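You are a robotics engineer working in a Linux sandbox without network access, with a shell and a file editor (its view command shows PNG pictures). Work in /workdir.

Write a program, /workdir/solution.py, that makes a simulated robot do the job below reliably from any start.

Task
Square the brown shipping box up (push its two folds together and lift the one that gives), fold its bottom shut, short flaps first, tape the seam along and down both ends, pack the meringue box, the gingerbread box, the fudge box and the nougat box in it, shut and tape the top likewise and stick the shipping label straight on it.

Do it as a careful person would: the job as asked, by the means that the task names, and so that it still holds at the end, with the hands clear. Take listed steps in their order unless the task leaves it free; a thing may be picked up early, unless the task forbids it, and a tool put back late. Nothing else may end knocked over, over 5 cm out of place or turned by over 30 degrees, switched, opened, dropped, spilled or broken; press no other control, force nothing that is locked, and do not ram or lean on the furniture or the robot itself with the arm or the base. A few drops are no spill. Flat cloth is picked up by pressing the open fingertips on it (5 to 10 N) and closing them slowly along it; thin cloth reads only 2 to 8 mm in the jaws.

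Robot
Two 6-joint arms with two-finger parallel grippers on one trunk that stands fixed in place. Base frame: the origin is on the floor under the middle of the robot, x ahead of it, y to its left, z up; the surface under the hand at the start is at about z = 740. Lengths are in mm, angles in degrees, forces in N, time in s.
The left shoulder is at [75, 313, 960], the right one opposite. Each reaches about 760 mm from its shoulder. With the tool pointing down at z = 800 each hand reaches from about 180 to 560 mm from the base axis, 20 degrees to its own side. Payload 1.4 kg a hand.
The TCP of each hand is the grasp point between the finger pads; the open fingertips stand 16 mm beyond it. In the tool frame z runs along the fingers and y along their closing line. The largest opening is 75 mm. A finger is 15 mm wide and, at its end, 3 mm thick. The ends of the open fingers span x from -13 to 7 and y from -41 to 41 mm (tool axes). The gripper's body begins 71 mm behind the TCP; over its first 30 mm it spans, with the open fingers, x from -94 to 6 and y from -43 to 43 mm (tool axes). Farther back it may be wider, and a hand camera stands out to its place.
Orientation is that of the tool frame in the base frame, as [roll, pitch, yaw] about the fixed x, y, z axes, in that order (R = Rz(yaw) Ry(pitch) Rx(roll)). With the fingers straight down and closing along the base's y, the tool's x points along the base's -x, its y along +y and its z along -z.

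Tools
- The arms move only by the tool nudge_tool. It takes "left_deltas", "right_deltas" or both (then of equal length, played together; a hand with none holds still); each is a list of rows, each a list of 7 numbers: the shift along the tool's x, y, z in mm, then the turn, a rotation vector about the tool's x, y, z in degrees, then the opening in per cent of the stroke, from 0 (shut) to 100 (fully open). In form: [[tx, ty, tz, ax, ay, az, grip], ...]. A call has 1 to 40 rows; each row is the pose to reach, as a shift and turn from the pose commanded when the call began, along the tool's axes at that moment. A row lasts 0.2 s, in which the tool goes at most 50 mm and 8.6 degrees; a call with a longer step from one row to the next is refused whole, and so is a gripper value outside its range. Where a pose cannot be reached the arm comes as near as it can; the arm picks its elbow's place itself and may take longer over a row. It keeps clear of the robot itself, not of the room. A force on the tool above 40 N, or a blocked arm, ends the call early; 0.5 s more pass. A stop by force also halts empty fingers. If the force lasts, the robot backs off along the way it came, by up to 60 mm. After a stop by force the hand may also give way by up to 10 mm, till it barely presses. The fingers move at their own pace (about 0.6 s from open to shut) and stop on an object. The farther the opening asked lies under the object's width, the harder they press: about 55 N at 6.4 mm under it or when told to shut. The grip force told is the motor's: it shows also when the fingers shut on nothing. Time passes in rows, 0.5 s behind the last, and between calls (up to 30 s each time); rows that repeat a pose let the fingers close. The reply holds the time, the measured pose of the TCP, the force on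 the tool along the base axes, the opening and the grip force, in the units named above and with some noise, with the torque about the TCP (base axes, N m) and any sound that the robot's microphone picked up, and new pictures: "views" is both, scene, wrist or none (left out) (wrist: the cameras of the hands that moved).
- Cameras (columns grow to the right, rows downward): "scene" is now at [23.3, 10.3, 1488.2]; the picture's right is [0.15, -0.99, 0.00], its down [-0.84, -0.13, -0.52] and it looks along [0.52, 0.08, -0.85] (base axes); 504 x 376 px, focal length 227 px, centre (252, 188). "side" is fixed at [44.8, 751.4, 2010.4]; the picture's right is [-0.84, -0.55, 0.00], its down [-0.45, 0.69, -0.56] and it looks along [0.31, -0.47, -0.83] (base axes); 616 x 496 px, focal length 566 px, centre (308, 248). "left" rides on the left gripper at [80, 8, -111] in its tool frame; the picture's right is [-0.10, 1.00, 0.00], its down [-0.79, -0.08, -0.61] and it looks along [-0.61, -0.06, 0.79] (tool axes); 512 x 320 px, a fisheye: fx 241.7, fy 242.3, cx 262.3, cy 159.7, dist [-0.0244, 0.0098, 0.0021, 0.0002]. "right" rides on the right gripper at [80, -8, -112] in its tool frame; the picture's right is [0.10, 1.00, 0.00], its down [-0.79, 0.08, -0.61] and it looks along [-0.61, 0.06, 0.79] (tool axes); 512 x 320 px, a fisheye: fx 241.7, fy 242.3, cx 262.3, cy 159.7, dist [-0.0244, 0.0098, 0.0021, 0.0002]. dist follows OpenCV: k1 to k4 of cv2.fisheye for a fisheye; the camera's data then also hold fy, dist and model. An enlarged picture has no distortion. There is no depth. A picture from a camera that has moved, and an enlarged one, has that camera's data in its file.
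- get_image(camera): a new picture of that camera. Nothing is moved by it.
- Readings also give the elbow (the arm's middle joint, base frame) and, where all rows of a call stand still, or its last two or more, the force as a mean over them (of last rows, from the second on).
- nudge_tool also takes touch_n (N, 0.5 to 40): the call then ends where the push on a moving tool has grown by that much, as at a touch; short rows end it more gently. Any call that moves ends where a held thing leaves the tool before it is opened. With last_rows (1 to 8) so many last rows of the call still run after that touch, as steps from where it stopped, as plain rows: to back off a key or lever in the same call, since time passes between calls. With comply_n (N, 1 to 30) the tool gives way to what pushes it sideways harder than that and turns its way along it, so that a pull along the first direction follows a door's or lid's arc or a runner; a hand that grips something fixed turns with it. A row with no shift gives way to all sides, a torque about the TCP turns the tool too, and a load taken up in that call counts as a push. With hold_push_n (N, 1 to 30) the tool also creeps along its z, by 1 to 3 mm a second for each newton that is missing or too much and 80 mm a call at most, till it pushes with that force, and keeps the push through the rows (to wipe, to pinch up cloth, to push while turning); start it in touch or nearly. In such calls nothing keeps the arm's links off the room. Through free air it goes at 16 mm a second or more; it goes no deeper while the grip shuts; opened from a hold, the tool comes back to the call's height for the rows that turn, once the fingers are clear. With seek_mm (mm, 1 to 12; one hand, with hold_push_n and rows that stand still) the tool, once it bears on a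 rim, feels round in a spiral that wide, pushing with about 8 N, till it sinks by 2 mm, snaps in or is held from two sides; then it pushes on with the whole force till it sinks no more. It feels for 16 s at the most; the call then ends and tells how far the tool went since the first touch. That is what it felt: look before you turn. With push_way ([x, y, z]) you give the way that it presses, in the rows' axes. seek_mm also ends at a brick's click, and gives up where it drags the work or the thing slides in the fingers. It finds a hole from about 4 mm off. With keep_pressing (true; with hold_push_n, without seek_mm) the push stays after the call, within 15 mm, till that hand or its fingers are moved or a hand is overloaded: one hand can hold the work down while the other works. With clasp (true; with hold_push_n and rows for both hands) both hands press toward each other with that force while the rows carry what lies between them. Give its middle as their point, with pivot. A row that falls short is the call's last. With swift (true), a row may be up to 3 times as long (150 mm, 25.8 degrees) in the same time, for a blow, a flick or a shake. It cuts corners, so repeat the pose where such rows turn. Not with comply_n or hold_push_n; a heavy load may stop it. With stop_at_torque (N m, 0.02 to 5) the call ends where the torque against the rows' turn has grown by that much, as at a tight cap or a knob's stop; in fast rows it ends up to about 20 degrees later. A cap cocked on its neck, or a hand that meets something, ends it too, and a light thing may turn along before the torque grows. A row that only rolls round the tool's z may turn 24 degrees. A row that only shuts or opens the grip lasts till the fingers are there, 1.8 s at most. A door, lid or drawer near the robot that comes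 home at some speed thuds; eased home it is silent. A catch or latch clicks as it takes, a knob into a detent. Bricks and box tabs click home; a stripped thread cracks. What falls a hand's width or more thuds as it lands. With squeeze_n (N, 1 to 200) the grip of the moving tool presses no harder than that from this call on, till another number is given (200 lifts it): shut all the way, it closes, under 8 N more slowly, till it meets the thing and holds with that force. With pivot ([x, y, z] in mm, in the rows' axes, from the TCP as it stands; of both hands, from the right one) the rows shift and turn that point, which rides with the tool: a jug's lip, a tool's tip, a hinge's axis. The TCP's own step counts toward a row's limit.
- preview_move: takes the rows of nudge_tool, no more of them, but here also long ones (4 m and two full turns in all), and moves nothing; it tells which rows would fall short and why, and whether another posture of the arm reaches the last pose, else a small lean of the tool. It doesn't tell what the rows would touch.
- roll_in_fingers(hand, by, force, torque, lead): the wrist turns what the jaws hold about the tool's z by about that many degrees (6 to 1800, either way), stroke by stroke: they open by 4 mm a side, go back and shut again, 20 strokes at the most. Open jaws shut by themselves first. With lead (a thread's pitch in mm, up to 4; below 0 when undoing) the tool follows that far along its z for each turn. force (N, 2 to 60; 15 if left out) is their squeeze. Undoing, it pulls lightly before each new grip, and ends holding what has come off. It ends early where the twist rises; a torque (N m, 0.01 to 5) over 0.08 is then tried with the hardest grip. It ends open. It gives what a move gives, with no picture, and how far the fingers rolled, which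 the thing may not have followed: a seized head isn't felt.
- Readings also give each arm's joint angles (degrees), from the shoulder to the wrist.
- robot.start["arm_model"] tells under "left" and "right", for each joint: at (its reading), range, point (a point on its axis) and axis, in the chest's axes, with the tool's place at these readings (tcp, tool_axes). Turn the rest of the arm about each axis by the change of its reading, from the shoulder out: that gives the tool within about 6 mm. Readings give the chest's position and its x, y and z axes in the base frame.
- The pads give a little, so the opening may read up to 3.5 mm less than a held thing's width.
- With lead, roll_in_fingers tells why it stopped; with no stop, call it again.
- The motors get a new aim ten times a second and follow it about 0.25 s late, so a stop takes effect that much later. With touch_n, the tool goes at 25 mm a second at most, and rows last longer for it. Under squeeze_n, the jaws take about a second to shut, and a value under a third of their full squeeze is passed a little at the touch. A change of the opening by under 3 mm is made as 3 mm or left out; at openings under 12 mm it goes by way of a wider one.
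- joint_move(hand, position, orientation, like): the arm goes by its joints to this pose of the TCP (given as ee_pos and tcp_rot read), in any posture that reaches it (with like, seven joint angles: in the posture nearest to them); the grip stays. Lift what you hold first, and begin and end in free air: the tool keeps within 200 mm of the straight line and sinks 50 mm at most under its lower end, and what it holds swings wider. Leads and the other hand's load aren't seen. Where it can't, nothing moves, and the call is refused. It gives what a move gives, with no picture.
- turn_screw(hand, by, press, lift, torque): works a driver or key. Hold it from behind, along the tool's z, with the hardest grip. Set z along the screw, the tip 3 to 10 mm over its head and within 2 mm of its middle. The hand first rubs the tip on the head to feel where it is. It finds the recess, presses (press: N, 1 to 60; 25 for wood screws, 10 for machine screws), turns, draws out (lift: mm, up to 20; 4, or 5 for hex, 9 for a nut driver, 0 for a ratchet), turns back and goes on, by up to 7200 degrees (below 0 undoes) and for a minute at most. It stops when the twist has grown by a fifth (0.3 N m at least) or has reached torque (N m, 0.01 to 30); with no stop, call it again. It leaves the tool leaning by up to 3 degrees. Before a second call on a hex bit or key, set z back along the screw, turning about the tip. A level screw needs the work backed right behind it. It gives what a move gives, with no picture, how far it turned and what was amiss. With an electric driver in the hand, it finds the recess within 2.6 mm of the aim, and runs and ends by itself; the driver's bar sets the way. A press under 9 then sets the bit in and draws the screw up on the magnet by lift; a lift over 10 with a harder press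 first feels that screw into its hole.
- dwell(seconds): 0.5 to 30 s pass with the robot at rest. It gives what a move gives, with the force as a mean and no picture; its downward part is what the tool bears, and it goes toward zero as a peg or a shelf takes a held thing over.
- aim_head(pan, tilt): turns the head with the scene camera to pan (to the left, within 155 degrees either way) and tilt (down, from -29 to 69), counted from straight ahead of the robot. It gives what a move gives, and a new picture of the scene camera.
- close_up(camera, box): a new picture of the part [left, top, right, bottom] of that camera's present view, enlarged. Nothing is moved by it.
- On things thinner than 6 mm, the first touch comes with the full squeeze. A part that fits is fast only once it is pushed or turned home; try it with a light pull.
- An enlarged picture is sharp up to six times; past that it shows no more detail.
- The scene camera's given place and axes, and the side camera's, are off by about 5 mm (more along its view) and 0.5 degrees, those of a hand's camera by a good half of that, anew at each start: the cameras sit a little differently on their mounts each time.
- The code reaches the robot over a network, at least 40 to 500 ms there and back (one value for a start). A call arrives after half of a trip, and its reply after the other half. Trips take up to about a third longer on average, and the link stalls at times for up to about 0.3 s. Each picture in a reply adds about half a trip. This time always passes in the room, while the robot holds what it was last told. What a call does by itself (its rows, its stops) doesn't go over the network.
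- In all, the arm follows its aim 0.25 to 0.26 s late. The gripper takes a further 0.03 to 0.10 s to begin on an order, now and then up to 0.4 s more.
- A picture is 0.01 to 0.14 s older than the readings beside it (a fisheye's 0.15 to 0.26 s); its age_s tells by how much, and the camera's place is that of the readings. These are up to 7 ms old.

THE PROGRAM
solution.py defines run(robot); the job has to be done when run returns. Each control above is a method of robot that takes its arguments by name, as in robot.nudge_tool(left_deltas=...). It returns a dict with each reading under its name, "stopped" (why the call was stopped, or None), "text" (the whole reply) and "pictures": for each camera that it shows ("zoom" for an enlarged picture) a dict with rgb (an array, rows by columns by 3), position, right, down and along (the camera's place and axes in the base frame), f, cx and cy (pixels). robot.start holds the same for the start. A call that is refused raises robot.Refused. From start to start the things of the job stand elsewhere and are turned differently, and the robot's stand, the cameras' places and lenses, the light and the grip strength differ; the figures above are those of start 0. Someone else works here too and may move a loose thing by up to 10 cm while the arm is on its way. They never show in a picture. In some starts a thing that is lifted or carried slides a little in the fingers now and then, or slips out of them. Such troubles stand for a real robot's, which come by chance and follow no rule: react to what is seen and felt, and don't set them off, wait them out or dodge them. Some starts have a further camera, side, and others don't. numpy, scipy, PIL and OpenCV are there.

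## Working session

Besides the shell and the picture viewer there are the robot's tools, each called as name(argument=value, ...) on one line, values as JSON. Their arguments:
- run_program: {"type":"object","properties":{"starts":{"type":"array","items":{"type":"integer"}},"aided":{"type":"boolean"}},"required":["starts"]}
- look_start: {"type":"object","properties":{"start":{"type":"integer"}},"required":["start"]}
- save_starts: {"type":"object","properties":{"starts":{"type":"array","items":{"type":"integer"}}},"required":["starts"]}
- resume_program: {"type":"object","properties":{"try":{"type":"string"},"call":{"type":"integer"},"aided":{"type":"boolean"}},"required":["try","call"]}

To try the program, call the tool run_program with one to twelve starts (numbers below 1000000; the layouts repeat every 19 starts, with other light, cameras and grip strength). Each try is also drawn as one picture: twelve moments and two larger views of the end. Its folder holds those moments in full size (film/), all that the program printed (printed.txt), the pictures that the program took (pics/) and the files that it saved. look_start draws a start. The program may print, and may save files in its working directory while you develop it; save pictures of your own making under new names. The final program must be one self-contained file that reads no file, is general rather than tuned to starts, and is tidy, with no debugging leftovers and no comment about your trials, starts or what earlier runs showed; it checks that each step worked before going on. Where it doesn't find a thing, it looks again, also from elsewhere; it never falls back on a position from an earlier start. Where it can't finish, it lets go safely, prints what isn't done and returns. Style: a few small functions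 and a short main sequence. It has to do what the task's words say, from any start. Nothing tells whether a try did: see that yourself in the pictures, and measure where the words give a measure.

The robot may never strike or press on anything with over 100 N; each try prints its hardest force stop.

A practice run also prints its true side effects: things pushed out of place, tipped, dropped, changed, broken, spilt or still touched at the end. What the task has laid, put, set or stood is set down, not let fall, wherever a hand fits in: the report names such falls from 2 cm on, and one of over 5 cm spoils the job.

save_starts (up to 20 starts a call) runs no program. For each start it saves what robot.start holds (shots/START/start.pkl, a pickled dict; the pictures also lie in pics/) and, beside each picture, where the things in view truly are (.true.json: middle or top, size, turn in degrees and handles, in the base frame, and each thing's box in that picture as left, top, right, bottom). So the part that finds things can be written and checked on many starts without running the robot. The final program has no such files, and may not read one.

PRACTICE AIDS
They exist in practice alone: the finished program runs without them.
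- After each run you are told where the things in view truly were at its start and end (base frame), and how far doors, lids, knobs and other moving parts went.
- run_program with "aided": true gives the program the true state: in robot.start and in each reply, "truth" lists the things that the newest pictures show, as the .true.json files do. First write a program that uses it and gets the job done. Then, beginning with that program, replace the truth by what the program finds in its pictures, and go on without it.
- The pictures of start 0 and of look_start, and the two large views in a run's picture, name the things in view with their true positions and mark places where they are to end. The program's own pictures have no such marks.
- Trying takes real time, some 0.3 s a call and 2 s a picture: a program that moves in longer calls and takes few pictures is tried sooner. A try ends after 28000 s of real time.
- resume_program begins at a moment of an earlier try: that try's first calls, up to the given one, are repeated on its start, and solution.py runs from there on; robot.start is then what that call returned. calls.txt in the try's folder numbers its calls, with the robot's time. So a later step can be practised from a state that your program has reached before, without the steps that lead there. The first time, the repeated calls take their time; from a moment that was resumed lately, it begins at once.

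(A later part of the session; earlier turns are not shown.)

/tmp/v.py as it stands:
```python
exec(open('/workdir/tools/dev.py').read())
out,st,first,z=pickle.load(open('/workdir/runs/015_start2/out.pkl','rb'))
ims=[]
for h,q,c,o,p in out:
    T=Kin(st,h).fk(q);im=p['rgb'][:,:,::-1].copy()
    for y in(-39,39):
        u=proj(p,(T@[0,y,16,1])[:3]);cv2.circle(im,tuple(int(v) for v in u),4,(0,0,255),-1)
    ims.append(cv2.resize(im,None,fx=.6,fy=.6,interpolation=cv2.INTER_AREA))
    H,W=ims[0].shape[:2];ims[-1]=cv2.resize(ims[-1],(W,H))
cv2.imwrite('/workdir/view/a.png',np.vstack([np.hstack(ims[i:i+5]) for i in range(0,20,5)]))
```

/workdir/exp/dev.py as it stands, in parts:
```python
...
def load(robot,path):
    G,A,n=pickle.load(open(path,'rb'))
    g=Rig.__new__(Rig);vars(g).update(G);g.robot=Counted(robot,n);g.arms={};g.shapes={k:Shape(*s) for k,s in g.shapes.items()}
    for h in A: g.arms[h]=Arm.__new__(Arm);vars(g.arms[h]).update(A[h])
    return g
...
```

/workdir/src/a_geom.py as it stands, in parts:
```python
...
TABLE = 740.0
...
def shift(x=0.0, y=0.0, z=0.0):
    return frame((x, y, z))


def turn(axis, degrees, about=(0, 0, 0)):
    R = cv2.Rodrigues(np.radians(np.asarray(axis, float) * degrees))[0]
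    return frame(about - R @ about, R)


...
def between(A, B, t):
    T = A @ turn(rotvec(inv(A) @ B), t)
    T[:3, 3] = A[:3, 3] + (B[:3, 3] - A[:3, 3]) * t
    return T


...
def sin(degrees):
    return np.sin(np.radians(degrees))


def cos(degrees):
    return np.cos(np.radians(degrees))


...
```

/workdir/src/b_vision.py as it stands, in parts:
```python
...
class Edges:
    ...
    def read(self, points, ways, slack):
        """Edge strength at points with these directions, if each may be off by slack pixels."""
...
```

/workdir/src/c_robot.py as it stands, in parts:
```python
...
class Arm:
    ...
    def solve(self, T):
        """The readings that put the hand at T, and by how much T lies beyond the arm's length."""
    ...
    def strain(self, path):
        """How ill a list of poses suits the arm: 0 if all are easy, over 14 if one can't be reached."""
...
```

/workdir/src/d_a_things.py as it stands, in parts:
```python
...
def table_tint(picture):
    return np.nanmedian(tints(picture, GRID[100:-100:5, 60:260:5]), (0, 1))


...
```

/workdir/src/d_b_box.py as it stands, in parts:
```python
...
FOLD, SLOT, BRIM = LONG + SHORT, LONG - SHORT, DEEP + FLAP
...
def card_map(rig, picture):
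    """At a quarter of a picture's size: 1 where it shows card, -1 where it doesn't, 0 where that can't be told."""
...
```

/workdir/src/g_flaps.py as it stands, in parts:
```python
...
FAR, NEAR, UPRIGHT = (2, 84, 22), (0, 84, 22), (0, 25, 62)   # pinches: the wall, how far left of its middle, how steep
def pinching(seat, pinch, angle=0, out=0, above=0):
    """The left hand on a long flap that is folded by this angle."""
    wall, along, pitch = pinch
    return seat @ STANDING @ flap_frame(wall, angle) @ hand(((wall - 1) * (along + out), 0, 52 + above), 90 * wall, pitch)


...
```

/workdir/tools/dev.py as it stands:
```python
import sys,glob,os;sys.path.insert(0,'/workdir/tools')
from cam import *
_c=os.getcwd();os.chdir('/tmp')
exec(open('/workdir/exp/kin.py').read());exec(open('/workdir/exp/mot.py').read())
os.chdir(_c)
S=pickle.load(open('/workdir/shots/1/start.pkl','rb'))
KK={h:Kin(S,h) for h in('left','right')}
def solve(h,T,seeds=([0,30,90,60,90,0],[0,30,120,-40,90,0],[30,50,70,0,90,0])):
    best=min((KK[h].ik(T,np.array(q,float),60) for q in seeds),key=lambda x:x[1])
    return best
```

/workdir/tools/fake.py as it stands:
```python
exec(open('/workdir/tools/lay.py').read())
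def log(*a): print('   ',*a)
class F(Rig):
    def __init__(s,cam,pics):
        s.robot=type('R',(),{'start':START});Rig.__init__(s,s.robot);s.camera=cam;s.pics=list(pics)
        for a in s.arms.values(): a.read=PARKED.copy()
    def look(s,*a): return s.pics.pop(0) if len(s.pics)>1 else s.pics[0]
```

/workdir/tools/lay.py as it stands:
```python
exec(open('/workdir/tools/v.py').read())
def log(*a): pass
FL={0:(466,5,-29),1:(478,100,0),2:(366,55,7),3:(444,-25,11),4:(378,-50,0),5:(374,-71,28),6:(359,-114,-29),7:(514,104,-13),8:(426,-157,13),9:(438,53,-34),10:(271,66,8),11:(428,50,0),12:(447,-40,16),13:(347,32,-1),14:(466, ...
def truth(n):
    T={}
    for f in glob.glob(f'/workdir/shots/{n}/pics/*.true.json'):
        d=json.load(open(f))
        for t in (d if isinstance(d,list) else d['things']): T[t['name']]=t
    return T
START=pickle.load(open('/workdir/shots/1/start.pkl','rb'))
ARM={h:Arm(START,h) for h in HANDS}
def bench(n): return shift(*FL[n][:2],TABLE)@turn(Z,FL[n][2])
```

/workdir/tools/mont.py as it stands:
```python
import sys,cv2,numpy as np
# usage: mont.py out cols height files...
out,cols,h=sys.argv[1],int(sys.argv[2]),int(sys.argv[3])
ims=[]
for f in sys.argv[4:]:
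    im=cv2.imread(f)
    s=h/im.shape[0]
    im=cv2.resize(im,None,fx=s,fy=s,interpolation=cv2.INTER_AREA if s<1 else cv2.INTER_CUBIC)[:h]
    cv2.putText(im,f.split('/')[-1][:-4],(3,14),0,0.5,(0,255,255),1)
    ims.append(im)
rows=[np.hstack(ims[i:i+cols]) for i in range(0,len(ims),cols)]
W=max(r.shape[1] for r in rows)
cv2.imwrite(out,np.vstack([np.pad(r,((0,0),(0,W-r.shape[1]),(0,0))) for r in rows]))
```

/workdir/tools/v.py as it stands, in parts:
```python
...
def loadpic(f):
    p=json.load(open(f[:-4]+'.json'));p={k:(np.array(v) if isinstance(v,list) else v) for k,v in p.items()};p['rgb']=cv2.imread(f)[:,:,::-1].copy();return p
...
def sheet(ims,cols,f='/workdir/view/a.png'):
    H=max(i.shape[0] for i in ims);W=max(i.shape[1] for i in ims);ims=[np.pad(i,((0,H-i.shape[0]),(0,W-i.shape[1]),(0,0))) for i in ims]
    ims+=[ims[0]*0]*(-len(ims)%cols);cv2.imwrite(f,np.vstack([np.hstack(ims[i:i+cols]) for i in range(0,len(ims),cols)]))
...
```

View /workdir/view/a.png

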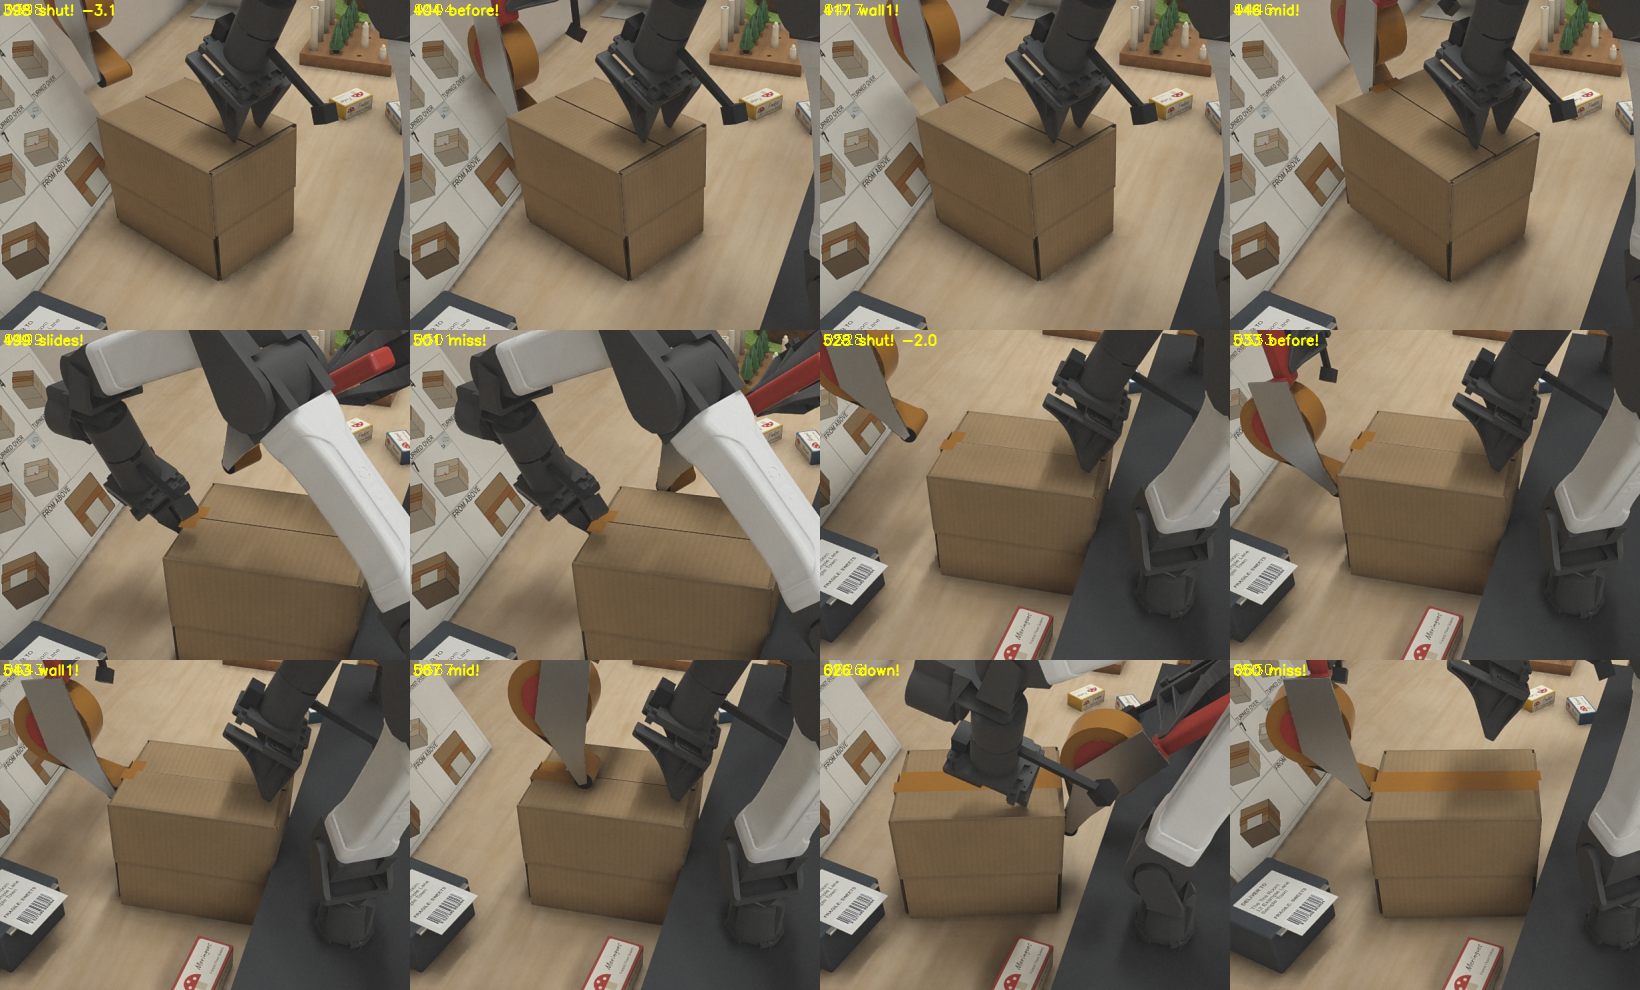

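```bash
cd /workdir && sed -n '/#567/,$p' runs/093_start10/log.txt | grep -v '^   gun' | cut -c1-170 | tail -n +10| head -70; grep -A3 -E '^\[-144|#404' runs/093_start10/log.txt | head -3 | cut -c1-200; grep '^   gun' runs/093_start10/log.txt | cut -c1-220; python3 tools/mont.py view/a.png 4 330 runs/093_start14/s/01[3-6]*.png runs/093_start17/s/01[4-6]*.png
```

```text
[69. 12. 52.  0. 11.] [67.9  0.9 16.5] trim [ 2.3  2.2 -0. ] 14 0 L [ -13.1 -322.2   75.7] [ 4.  4. -3.] [-3. -3.  8.]
[81. 12. 50.  0. 11.] [79.5  0.9 16.2] trim [ 2.4  2.2 -0. ] 15 0 L [ -13.3 -321.9   75.6] [ 4.  3. -2.] [-4. -3.  9.]
[93.  12.  48.1  0.  11. ] [93.  -0.6 16.8] trim [2.5 2.4 0. ] 15 0 L [ -13.3 -321.9   75.6] [ 4.  3. -2.] [-4. -3.  8.]
bear {'left': array([-1.5, -0.8, -2.4])}
[105.  12.  47.   0.  11.] [104.6  -0.1  16.9] trim [2.5 2.4 0. ] 16 0 L [ 16.9 -56.3   0.1] [-4. -3. 14.] [-3. -5.  8.]
[106.  13.  47.   0.   0.] [108.2  -2.2  21.8] trim [2.1 2.9 0. ] 16 0 L [ 17.  -56.2   0.1] [-4. -2. 13.] [ 1. -1. -6.]
STOP None ["left hand out of reach, approached as far as the arm can: row 3 (row 3: the arm would meet the robot's body; short by 4.0 mm and 1.0 degrees)"]
STOP None ["right hand out of reach, approached as far as the arm can: row 5 (row 5: the arm would meet the robot's body; short by 5.0 mm and 0.0 degrees)"]
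STOP None ["right hand out of reach, approached as far as the arm can: row 2 (row 2: the arm would meet the robot's body; short by 14.0 mm and 3.0 degrees)"]
STOP None ["right hand out of reach, approached as far as the arm can: row 2 (row 2: the arm would meet the robot's body; short by 16.0 mm and 3.0 degrees)"]
STOP None ["right hand out of reach, approached as far as the arm can: row 2 (row 2: the arm would meet the robot's body; short by 39.0 mm and 7.0 degrees)"]
[140.  14.  47.   0.   0.] [152.5  42.9 -44.7] trim [ 0.7 -0.9  1.6] 16 0 L [ 16.5 -54.2   2. ] [ 1. -1.  1.] [0. 0. 0.]
STOP None ["right hand out of reach, approached as far as the arm can: row 4 (row 4: the arm would meet the robot's body; short by 6.0 mm and 2.0 degrees)"]
STOP None ["right hand out of reach, approached as far as the arm can: row 2 (row 2: the arm would meet the robot's body; short by 14.0 mm and 3.0 degrees)"]
STOP None ["right hand out of reach, approached as far as the arm can: row 2 (row 2: the arm would meet the robot's body; short by 15.0 mm and 3.0 degrees)"]
STOP None ["right hand out of reach, approached as far as the arm can: row 2 (row 2: the arm would meet the robot's body; short by 17.0 mm and 4.0 degrees)"]
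[138. -15.  47.   0.   0.] [153.5  31.5 -44.8] trim [-0.7 -4.8  3.5] 16 0 L [ 16.5 -54.2   2. ] [ 2. -1.  2.] [ 1. -0.  0.]
[126. -15.  47.  -2.   0.] [124.   -6.7 -10. ] trim [ 0.  -0.8 -2.4] 16 0 L [ 16.5 -54.2   2. ] [ 1. -1.  2.] [ 0. -1. -1.]
[126. -15.  47.  -4.   0.] [120.3  -2.9 -12.4] trim [ 0.  -0.4 -2.3] 16 0 L [ 15.7 -54.    2.1] [ 0. -0.  2.] [ 2. -2.  0.]
[126. -15.  47.  -6.   0.] [101.4   7.5 -12.5] trim [-0.  -4.8 -3.6] 16 0 L [ 14.4 -53.9   2.2] [1. 0. 0.] [ 0.  0. -0.]
[126. -15.  47.  -9.   0.] [94.7  9.5 -9.3] trim [-0.  -5.  -3.3] 16 0 L [ 14.4 -53.9   2.2] [ 1. -0.  0.] [ 2.  1. -3.]
[106.4 -27.   47.   -9.    0. ] [68.  10.3 -8.7] trim [-0.  -4.9 -3.5] 16 0 L [ 13.6 -53.7   2.3] [0. 0. 1.] [3. 0. 2.]
[106.4 -40.   47.   -9.    0. ] [ 67.4   8.8 -21.6] trim [-0.  -4.8 -3.6] 16 0 L [ 13.6 -53.7   2.3] [ 0. -0.  1.] [3. 1. 1.]
  #624 heard: snap
[106.4 -53.   47.   -9.    0. ] [ 67.2   3.  -22.5] trim [-0.  -4.6 -3.9] 16 1 L [ 13.6 -53.7   2.3] [ 0. -0.  0.] [2. 1. 3.]
[106.4 -66.   47.   -9.    0. ] [ 65.8  10.8 -50.1] trim [-0.  -4.7 -3.8] 16 1 L [ 14.1 -53.8   1.9] [-0.  0.  0.] [ 1. -1.  2.]
#626 down! | bbf=90 bw=92 fbf=90 lbf=90 lw=88 rbf=90 | in [335.0, 171.0, 916.0] 20.0 | tips [260.2 208.4 925.4] [  98.6  143.5 1018. ] | F [0 0 0] [-1  1  2]
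[106.4 -66.   53.   -6.    0. ] [ 77.6   3.6 -56.6] trim [-0.  -4.6 -3.9] 16 1 L [ 14.1 -53.8   1.9] [-1. -0.  1.] [  2.  -2. -12.]
[106.4 -66.   59.   -6.    0. ] [ 75.1   1.9 -54.2] trim [-0.  -4.4 -4.1] 16 1 L [ 14.  -54.1   1.8] [-0.  0.  1.] [  2.   0. -11.]
search (44, 88, 52, 88) [337.4 171.2 871. ] 110.3 0.51 0.85 (44, 88, 52, 88):1.48 (90, 90, 90, 90):1.45
flaps (3, 88, 54, 88) [337.1 170.8 871. ] 110.1 0.38
tape [55. 54. 54. 54. 55. 54. 54. 54. 54. 54. 54. 54. 53. 53. 53. 52. 51. 50. 49. 49. 47. 12.  1. -0.]
see gun right [-4.2  1.3 -0.2] [-0.   0.1 -5.1] 0.82
confirm shipping box [-5.   5.2] 0.31 [-0.3 36.3] 0.51
MISS tape the shipping box isn't where it was
GAVE UP
== None withdraw call 649 t=1108 16:37
#650 miss! | bbf=90 bw=92 fbf=90 lbf=90 lw=88 rbf=90 rw=88 | in [300.0, 160.0, 916.0] 19.0 | tips [ 265.4  139.7 1006.8] [ 463.   198.8 1088.6] | F [0 1 3] [ 2  0 -2]
UNREACH 1 left 0 [ 47.5  -5.8  83.8  89.1 114.8  63.6]
UNREACH 2 left 0 [ 47.5  -4.6  79.8  91.9 114.8  63.6]
UNREACH 3 left 0 [ 47.5  -3.3  75.6  94.8 114.8  63.6]
UNREACH 20 right 41 [34.4 61.3 12.2 28.6 13.9 -4.2]
== 8 put_gun call 657 t=1131 16:38
DEADLINE
[-144.  -68.   97.    0.    0.] [-146.4   -1.7  -67.3] trim [ 0.9  0.7 -1. ] 0 0 L [81.6  5.4 -2.6] [ 6.  1. 22.] [-3. -1. -1.]
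   gun [ 633.6  -84.3 1080. ] [579.5 -59.9 856.2] box [443.5  -5.4 871. ] [{'centre': [645.0, -89.0, 986.0], 'yaw': 140.0, 'tilt': 90, 'handles': [[631.0, -84.0, 1079.0]]}]
#404 before! | bbf=90 bw=91 fbf=90 lbf=90 lw=89 rbf=90 rw=89 | in [447.0, 3.0, 916.0] -23.0 | tips [366.1  20.8 920.9] [ 630.8  -74.1 1029.5] | F [-6  2 22] [ 3  0 -1]
   gun [ 647.7  -92.9 1165.5] [597.8 -68.1 940.8] box [443.5  -5.4 871. ] [{'centre': [659.0, -97.0, 1072.0], 'yaw': 90.0, 'tilt': 91, 'handles': [[643.0, -92.0, 1166.0]]}]
   gun [ 633.6  -84.3 1080. ] [579.5 -59.9 856.2] box [443.5  -5.4 871. ] [{'centre': [645.0, -89.0, 986.0], 'yaw': 140.0, 'tilt': 90, 'handles': [[631.0, -84.0, 1079.0]]}]
   gun [ 605.4  -70.4 1130.1] [538.2 -44.4 910.1] box [443.5  -5.4 871. ] [{'centre': [615.0, -77.0, 1035.0], 'yaw': 158.0, 'tilt': 90, 'handles': [[605.0, -72.0, 1130.0]]}]
   gun [ 487.2  -20.8 1132. ] [507.6 -43.  902.5] box [443.5  -5.4 871. ] [{'centre': [531.0, -47.0, 1051.0], 'yaw': -33.0, 'tilt': 87, 'handles': [[487.0, -20.0, 1130.0]]}]
   gun [ 228.4   81.8 1098. ] [359.5  15.7 919.1] box [443.5  -5.4 871. ] [{'centre': [301.0, 49.0, 1049.0], 'yaw': -27.0, 'tilt': 90, 'handles': [[225.0, 87.0, 1090.0]]}]
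   gun [ 186.1  100.7 1106.2] [310.   52.9 916.6] box [443.5  -5.4 871. ] [{'centre': [261.0, 74.0, 1050.0], 'yaw': -22.0, 'tilt': 91, 'handles': [[184.0, 105.0, 1097.0]]}]
   gun [ 498.8  177.2 1170.9] [442.3 174.1 946.4] box [279.7 156.3 871. ] [{'centre': [503.0, 177.0, 1078.0], 'yaw': -174.0, 'tilt': 90, 'handles': [[497.0, 177.0, 1173.0]]}]
   gun [ 487.3  178.4 1077.4] [423.8 173.7 854.8] box [279.7 156.3 871. ] [{'centre': [491.0, 177.0, 982.0], 'yaw': -171.0, 'tilt': 89, 'handles': [[488.0, 178.0, 1077.0]]}]
   gun [ 471.9  178.5 1124.4] [399.9 168.1 904.6] box [279.7 156.3 871. ] [{'centre': [477.0, 175.0, 1029.0], 'yaw': -165.0, 'tilt': 88, 'handles': [[475.0, 177.0, 1124.0]]}]
   gun [ 305.8  157.7 1168.5] [318.3 160.9 937.3] box [279.7 156.3 871. ] [{'centre': [339.0, 162.0, 1084.0], 'yaw': 7.0, 'tilt': 90, 'handles': [[305.0, 158.0, 1172.0]]}]
   gun [  68.3  135.1 1052.1] [215.3 138.8 873.4] box [279.7 156.3 871. ] [{'centre': [141.0, 141.0, 995.0], 'yaw': 1.0, 'tilt': 89, 'handles': [[60.0, 139.0, 1045.0]]}]
   gun [ 472.2  193.9 1138.2] [417.4 175.7 914. ] box [337.1 170.8 871. ] [{'centre': [483.0, 195.0, 1040.0], 'yaw': -149.0, 'tilt': 90, 'handles': [[470.0, 191.0, 1134.0]]}]
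```

View /workdir/view/a.png

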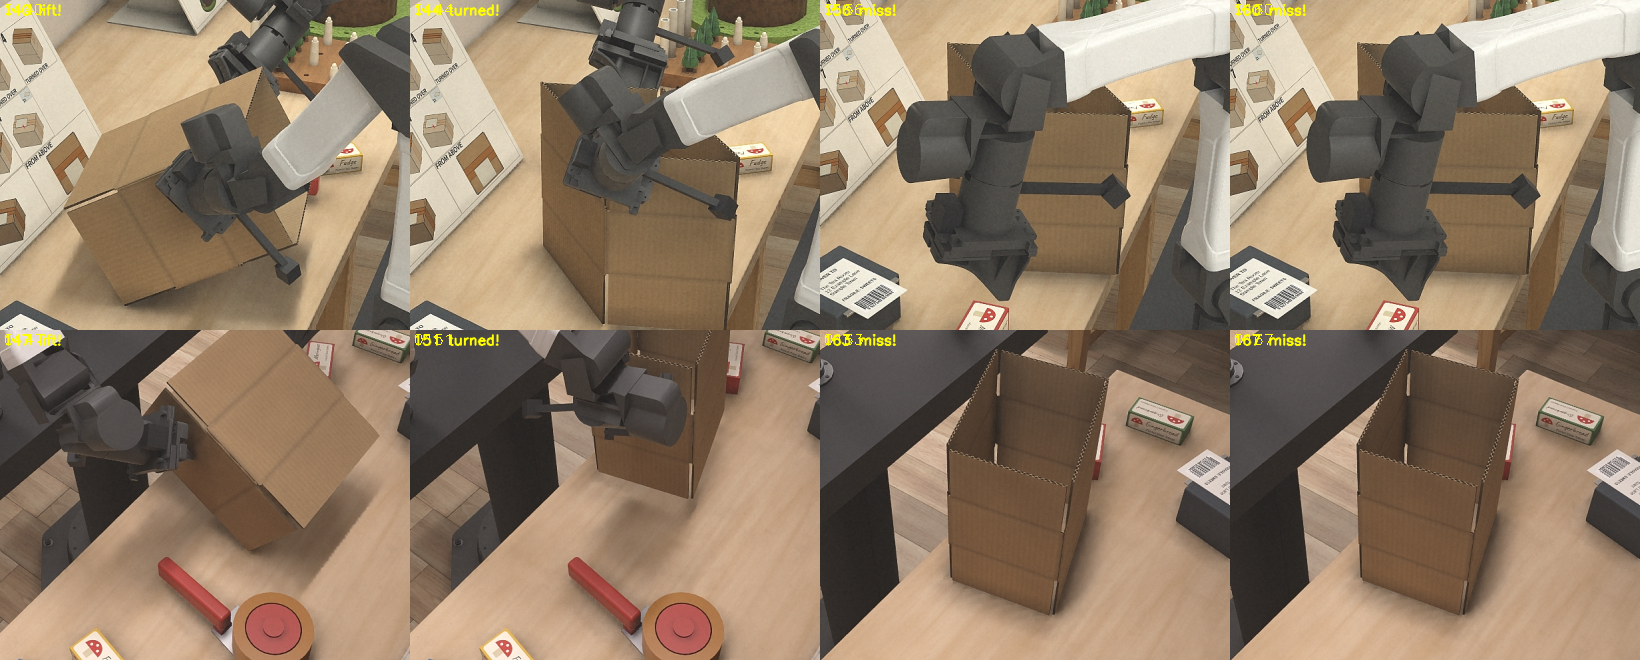

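```bash
cd /workdir
cat tools/v.py | head -40; ls runs/093_start17/pics | tail -12; grep -E 'touch|^at|sunk' runs/093_start1[47]/log.txt
```

```text
import glob,pickle,sys,time,json,os
for f in sorted(glob.glob('/workdir/src/[a-y]_*.py')): exec(compile(open(f).read(),f,'exec'))
np.set_printoptions(precision=1,suppress=True,linewidth=200)
def loadpic(f):
    p=json.load(open(f[:-4]+'.json'));p={k:(np.array(v) if isinstance(v,list) else v) for k,v in p.items()};p['rgb']=cv2.imread(f)[:,:,::-1].copy();return p
def draw(p,lines,T=np.eye(4),blocks=(),im=None,k=1,col=(0,255,0)):
    if im is None: im=cv2.resize(p['rgb'][:,:,::-1],None,fx=k,fy=k,interpolation=cv2.INTER_CUBIC)
    P,_=dotted(lines,4);P=at(T,P);P=P[~hidden(p,P,[(T@B,h) for B,h in blocks])]
    for u in (project(p,P)+.5)*k-.5:
        if 0<=u[0]<im.shape[1]-1 and 0<=u[1]<im.shape[0]-1: im[int(u[1]+.5),int(u[0]+.5)]=col
    return im
def sheet(ims,cols,f='/workdir/view/a.png'):
    H=max(i.shape[0] for i in ims);W=max(i.shape[1] for i in ims);ims=[np.pad(i,((0,H-i.shape[0]),(0,W-i.shape[1]),(0,0))) for i in ims]
    ims+=[ims[0]*0]*(-len(ims)%cols);cv2.imwrite(f,np.vstack([np.hstack(ims[i:i+cols]) for i in range(0,len(ims),cols)]))
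def things(r): return {t['name'].replace('brown shipping box','').strip():t for t in r.get('truth',[])}
197_zoom.json
197_zoom.png
198_zoom.json
198_zoom.png
199_zoom.json
199_zoom.png
200_zoom.json
200_zoom.png
201_zoom.json
201_zoom.png
202_zoom.json
202_zoom.png
runs/093_start14/log.txt:touch -10 {'left': -0.4, 'right': -1.2}
runs/093_start14/log.txt:touch -10 {'left': -0.3, 'right': -1.4}
runs/093_start14/log.txt:touch -10 {'left': 0.3, 'right': 1.4}
runs/093_start14/log.txt:at [ 5.2 -2.  -3.5]
runs/093_start14/log.txt:touch -10 {'left': 0.0}
runs/093_start14/log.txt:sunk 7.981438292859821
runs/093_start14/log.txt:touch -10 {'left': -1.1}
runs/093_start17/log.txt:touch -10 {'left': -1.8, 'right': -0.3}
runs/093_start17/log.txt:touch -16 {'right': -0.5, 'left': -1.8}
runs/093_start17/log.txt:touch -10 {'left': -1.4, 'right': 0.8}
runs/093_start17/log.txt:at [10.9 -5.   0.2]
runs/093_start17/log.txt:touch -10 {'left': 6.1}
runs/093_start17/log.txt:sunk 1.855349598829548
runs/093_start17/log.txt:at [18.2 -4.3 -4. ]
runs/093_start17/log.txt:touch -10 {'left': 0.5}
runs/093_start17/log.txt:sunk 7.486492346818181
runs/093_start17/log.txt:touch -16 {'left': -4.1}
```

```bash
cd /workdir && cat > /tmp/c1.py <<'EOF'
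exec(open('/workdir/tools/fake.py').read())
ims=[]
for run,k in (('093_start17',-8),('093_start14',-8),('093_start10',-1),('093_start15',-2)):
    fs=sorted(glob.glob(f'/workdir/runs/{run}/pics/*_zoom.png'));cam=loadpic(sorted(glob.glob(f'/workdir/runs/{run}/pics/*_scene.png'))[-1])
    fs=[f for f in fs if abs(json.load(open(f[:-4]+'.json'))['position'][2]-1488)<40]
    p=loadpic(fs[k+3 if k==-8 else k]);g=F(cam,[p]);c=card_map(g,p)
    print(run,table_tint(cam),p['rgb'].shape)
    ims+=[p['rgb'][:,:,::-1],cv2.resize(np.dstack([(c+1)*127]*3).astype(np.uint8),p['rgb'].shape[1::-1],interpolation=cv2.INTER_NEAREST)]
sheet([cv2.resize(i,(400,300)) for i in ims],4)
EOF
python3 /tmp/c1.py
```

```text
093_start17 [ 0.1 -0.2  5. ] (376, 504, 3)
093_start14 [ 0.1 -0.2  5.1] (376, 504, 3)
093_start10 [ 0.1 -0.2  5. ] (376, 504, 3)
093_start15 [ 0.2 -0.2  4.9] (376, 504, 3)
```

View /workdir/view/a.png

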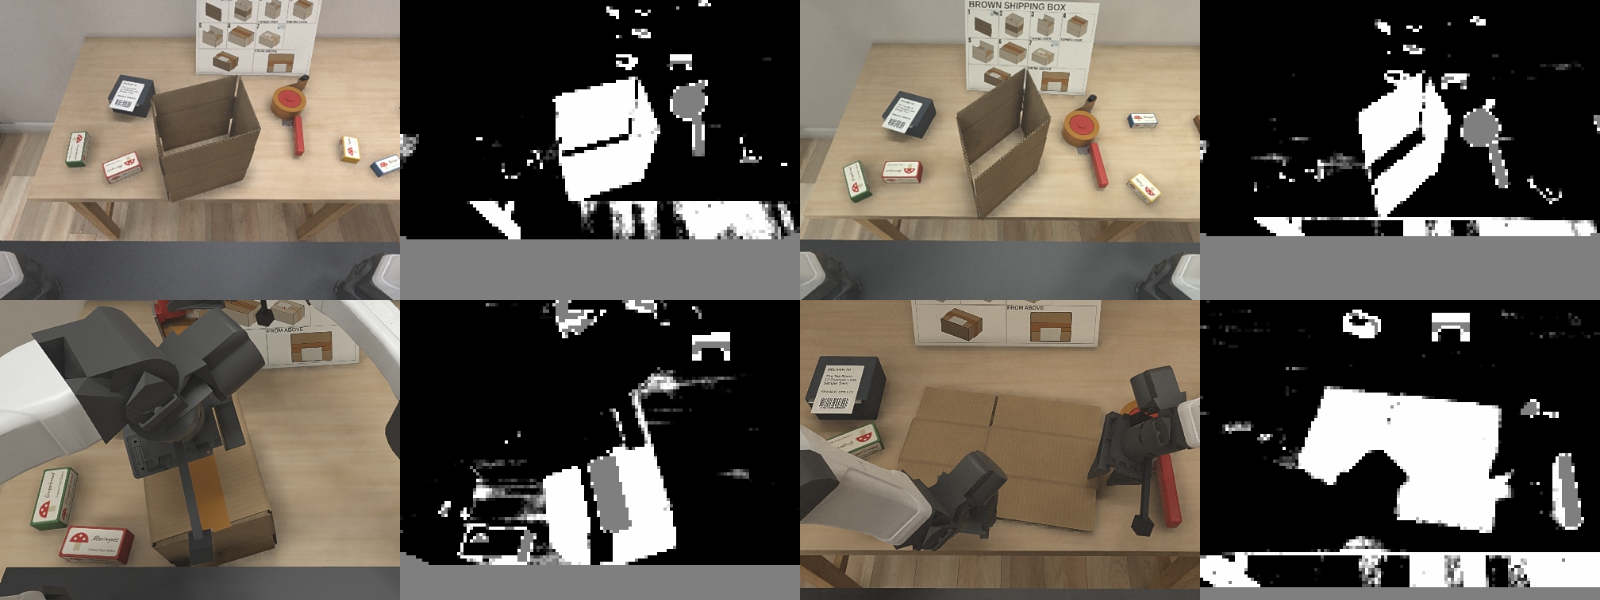

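```bash
cd /workdir && cat > /tmp/u1.py <<'EOF'
exec(open('/workdir/tools/lay.py').read())
L=ARM['left']
for bx,by,yaw in [(430,60,0),(430,-30,8),(405,-84,-8),(430,-97,0),(480,-28,0),(480,64,-8),(455,40,16)]:
    b=shift(bx,by,TABLE)@turn(Z,yaw)@shift(y=-141)
    start=b@shift(0,80,84);spot=shift(405,-5,TABLE+BRIM)@turn(Z,15)
    def seat(a,up=22):
        T=between(start,spot,a/90);T[2,3]=TABLE+84*cos(a)+BRIM*sin(a)+up
        return T@turn(Y,a-90)
    out=[]
    for along,pitch in [(84,22),(84,35),(70,45),(50,50),(25,62),(25,75),(0,90)]:
        p=(2,along,pitch);path=[pinching(seat(0,0),p,0,15,55),pinching(seat(0,0),p)]+[pinching(seat(a),p) for a in (0,30,60,90)]+[pinching(spot,p,0,32,12)]
        out.append([round(L.strain(T)) for T in path])
    print(bx,by,yaw,*out)
EOF
python3 /tmp/u1.py
```

```text
430 60 0 [104, 61, 51, 0, 0, 0, 0] [137, 69, 58, 0, 0, 0, 0] [135, 61, 51, 0, 0, 0, 0] [98, 51, 42, 0, 0, 0, 0] [57, 40, 29, 0, 0, 4, 0] [46, 37, 21, 0, 0, 54, 31] [45, 25, 8, 0, 39, 119, 93]
430 -30 8 [51, 39, 32, 0, 0, 0, 0] [55, 36, 29, 0, 0, 0, 0] [46, 28, 22, 0, 0, 0, 0] [39, 21, 16, 0, 0, 0, 0] [27, 16, 6, 0, 0, 4, 0] [26, 13, 0, 0, 0, 54, 31] [113, 21, 12, 0, 65, 119, 93]
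405 -84 -8 [52, 36, 29, 0, 0, 0, 0] [52, 37, 30, 0, 0, 0, 0] [53, 31, 25, 0, 0, 0, 0] [47, 25, 20, 0, 0, 0, 0] [42, 26, 11, 0, 0, 4, 0] [53, 22, 4, 0, 0, 54, 31] [39, 16, 2, 0, 61, 119, 93]
430 -97 0 [39, 29, 23, 0, 0, 0, 0] [38, 27, 21, 0, 0, 0, 0] [39, 21, 16, 0, 0, 0, 0] [34, 15, 11, 0, 0, 0, 0] [23, 10, 2, 0, 0, 4, 0] [16, 10, 0, 0, 0, 54, 31] [26, 18, 8, 0, 74, 119, 93]
480 -28 0 [47, 32, 26, 0, 0, 0, 0] [47, 33, 27, 0, 0, 0, 0] [39, 29, 23, 0, 0, 0, 0] [32, 24, 18, 0, 0, 0, 0] [27, 14, 10, 0, 0, 4, 0] [25, 8, 4, 0, 0, 54, 31] [18, 0, 0, 0, 64, 119, 93]
480 64 -8 [56, 37, 30, 0, 0, 0, 0] [73, 46, 38, 0, 0, 0, 0] [80, 50, 41, 0, 0, 0, 0] [73, 47, 38, 0, 0, 0, 0] [55, 39, 31, 0, 0, 4, 0] [53, 32, 25, 0, 0, 54, 31] [39, 18, 13, 0, 38, 119, 93]
455 40 16 [60, 46, 38, 0, 0, 0, 0] [60, 42, 34, 0, 0, 0, 0] [51, 33, 26, 0, 0, 0, 0] [43, 25, 20, 0, 0, 0, 0] [30, 14, 9, 0, 0, 4, 0] [23, 6, 2, 0, 0, 54, 31] [88, 13, 13, 0, 59, 119, 93]
```

```bash
cd /workdir && cat > /tmp/u1.py <<'EOF'
exec(open('/workdir/tools/lay.py').read())
L=ARM['left'];print(L.limits)
for bx,by,yaw in [(430,60,0),(430,45,-8),(430,-30,8),(405,-84,-8),(430,-97,0),(480,-28,0),(480,64,-8),(455,40,16)]:
    b=shift(bx,by,TABLE)@turn(Z,yaw)@shift(y=-141)
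    def rolled(a): return b@turn(Y,a,(BRIM,0,0))@shift(0,80,84)@turn(Y,-90)
    def P(a,a0,p,*o):
        T=pinching(rolled(a),p,0,*o);return turn(b[:3,1],a0-a,pinching(rolled(a),p)[:3,3])@T
    print(bx,by,yaw,L.solve(P(0,0,FAR))[0],L.solve(P(0,0,(2,25,62)))[0],L.solve(P(0,30,FAR))[0],L.solve(P(0,30,(2,25,62)))[0])
    for along,pitch in [(84,10),(84,22),(84,35),(70,45),(25,62)]:
        p=(2,along,pitch)
        print('   ',p,[[round(L.strain(T)) for T in [P(0,a0,p,15,55),P(0,a0,p),P(a0/2,a0,p),P(a0,a0,p)]] for a0 in (20,30,40)])
EOF
python3 /tmp/u1.py
```

```text
[[-147.  -87.    3.  -87.    3. -117.]
 [ 172.  117.  174.   87.  177.  117.]]
430 60 0 [  22.1   52.5  172.9 -135.3   44.1  -90. ] [  69.4   41.7  157.7 -109.4  131.4  -90. ] [ 20.4   4.5 172.4 -70.3  40.9 -74.6] [ 64.3   1.  151.6 -32.2 119.  -59. ]
    (2, 84, 10) [[24, 23, 1, 0], [17, 9, 0, 0], [11, 5, 0, 0]]
    (2, 84, 22) [[25, 19, 6, 0], [18, 11, 0, 0], [10, 7, 0, 0]]
    (2, 84, 35) [[33, 17, 8, 0], [16, 12, 0, 0], [7, 6, 0, 0]]
    (2, 70, 45) [[41, 13, 5, 0], [11, 8, 0, 0], [2, 2, 0, 0]]
    (2, 25, 62) [[0, 0, 0, 0], [0, 0, 0, 0], [0, 0, 0, 0]]
430 45 -8 [  15.6   47.2  168.8 -126.    29.6  -90. ] [  66.2   42.9  162.2 -115.2  120.2  -90. ] [ 15.1   4.9 166.4 -58.1  28.3 -82.5] [ 61.2  -2.4 155.8 -35.5 109.4 -64.9]
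    (2, 84, 10) [[12, 5, 5, 5], [8, 5, 5, 5], [8, 5, 5, 5]]
    (2, 84, 22) [[20, 9, 0, 0], [12, 5, 0, 0], [3, 0, 0, 0]]
    (2, 84, 35) [[23, 14, 5, 0], [14, 9, 0, 0], [4, 2, 0, 0]]
    (2, 70, 45) [[25, 14, 4, 0], [12, 8, 0, 0], [1, 0, 0, 0]]
    (2, 25, 62) [[7, 0, 0, 0], [0, 0, 0, 0], [0, 0, 0, 0]]
430 -30 8 [  53.7   42.5  160.9 -113.3   83.7  -90. ] [ 76.3  46.  127.9 -83.9 146.3 -90. ] [ 50.6  15.  161.1 -75.   78.1 -64.1] [ 72.6  22.4 121.5 -17.  132.7 -47.9]
    (2, 84, 10) [[24, 24, 6, 0], [9, 16, 0, 0], [6, 8, 0, 0]]
    (2, 84, 22) [[11, 14, 0, 0], [7, 1, 0, 0], [2, 0, 0, 0]]
    (2, 84, 35) [[4, 2, 0, 0], [0, 0, 0, 0], [0, 0, 0, 0]]
    (2, 70, 45) [[0, 0, 0, 0], [0, 0, 0, 0], [0, 0, 0, 0]]
    (2, 25, 62) [[0, 0, 0, 0], [0, 0, 0, 0], [0, 0, 0, 0]]
405 -84 -8 [  48.5   41.9  158.4 -110.3   62.5  -90. ] [ 78.9  43.9 135.3 -89.2 132.9 -90. ] [ 46.3  16.1 157.4 -70.8  58.3 -68.6] [ 75.2  18.6 129.2 -26.5 121.5 -57.3]
    (2, 84, 10) [[19, 17, 0, 0], [5, 8, 0, 0], [1, 0, 0, 0]]
    (2, 84, 22) [[9, 10, 0, 0], [5, 0, 0, 0], [0, 0, 0, 0]]
    (2, 84, 35) [[8, 2, 0, 0], [2, 0, 0, 0], [0, 0, 0, 0]]
    (2, 70, 45) [[1, 0, 0, 0], [0, 0, 0, 0], [0, 0, 0, 0]]
    (2, 25, 62) [[6, 0, 0, 0], [0, 0, 0, 0], [0, 0, 0, 0]]
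430 -97 0 [  54.4   41.3  151.5 -102.8   76.4  -90. ] [ 77.4  48.3 120.9 -79.2 139.4 -90. ] [ 52.   20.2 150.8 -69.6  71.6 -65.5] [ 74.1  27.6 114.4 -18.3 127.3 -52.8]
    (2, 84, 10) [[16, 14, 0, 0], [4, 7, 0, 0], [0, 1, 0, 0]]
    (2, 84, 22) [[6, 7, 0, 0], [0, 0, 0, 0], [0, 0, 0, 0]]
    (2, 84, 35) [[0, 0, 0, 0], [0, 0, 0, 0], [0, 0, 0, 0]]
    (2, 70, 45) [[0, 0, 0, 0], [0, 0, 0, 0], [0, 0, 0, 0]]
    (2, 25, 62) [[0, 0, 0, 0], [0, 0, 0, 0], [0, 0, 0, 0]]
480 -28 0 [  36.2   41.4  154.7 -106.1   58.2  -90. ] [ 66.8  44.2 134.1 -88.3 128.8 -90. ] [ 34.3  18.1 153.2 -68.   54.4 -69.7] [ 63.2  19.8 127.8 -27.5 118.1 -59.6]
    (2, 84, 10) [[15, 13, 0, 0], [2, 4, 0, 0], [0, 0, 0, 0]]
    (2, 84, 22) [[7, 7, 0, 0], [2, 0, 0, 0], [0, 0, 0, 0]]
    (2, 84, 35) [[5, 0, 0, 0], [0, 0, 0, 0], [0, 0, 0, 0]]
    (2, 70, 45) [[0, 0, 0, 0], [0, 0, 0, 0], [0, 0, 0, 0]]
    (2, 25, 62) [[0, 0, 0, 0], [0, 0, 0, 0], [0, 0, 0, 0]]
480 64 -8 [   7.9   42.1  159.3 -111.4   21.9  -90. ] [  53.    42.3  160.3 -112.6  107.   -90. ] [  7.9  10.5 154.9 -45.3  21.9 -90.1] [ 49.    0.7 153.3 -37.5  98.5 -70.6]
    (2, 84, 10) [[46, 10, 9, 9], [44, 9, 9, 8], [39, 9, 8, 8]]
    (2, 84, 22) [[8, 0, 0, 0], [0, 0, 0, 0], [0, 0, 0, 0]]
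    (2, 84, 35) [[15, 5, 0, 0], [6, 0, 0, 0], [0, 0, 0, 0]]
    (2, 70, 45) [[16, 6, 0, 0], [7, 1, 0, 0], [0, 0, 0, 0]]
    (2, 25, 62) [[7, 0, 0, 0], [0, 0, 0, 0], [0, 0, 0, 0]]
455 40 16 [  46.2   44.7  165.7 -120.5   84.2  -90. ] [ 70.   44.5 133.2 -87.6 148.  -90. ] [ 42.8  12.1 166.4 -77.5  78.3 -64.1] [ 66.1  18.7 126.8 -17.7 133.8 -46.6]
    (2, 84, 10) [[30, 29, 8, 0], [14, 20, 0, 0], [11, 11, 0, 0]]
    (2, 84, 22) [[14, 18, 2, 0], [11, 5, 0, 0], [7, 3, 0, 0]]
    (2, 84, 35) [[8, 4, 0, 0], [4, 1, 0, 0], [0, 0, 0, 0]]
    (2, 70, 45) [[0, 0, 0, 0], [0, 0, 0, 0], [0, 0, 0, 0]]
    (2, 25, 62) [[0, 0, 0, 0], [0, 0, 0, 0], [0, 0, 0, 0]]
```

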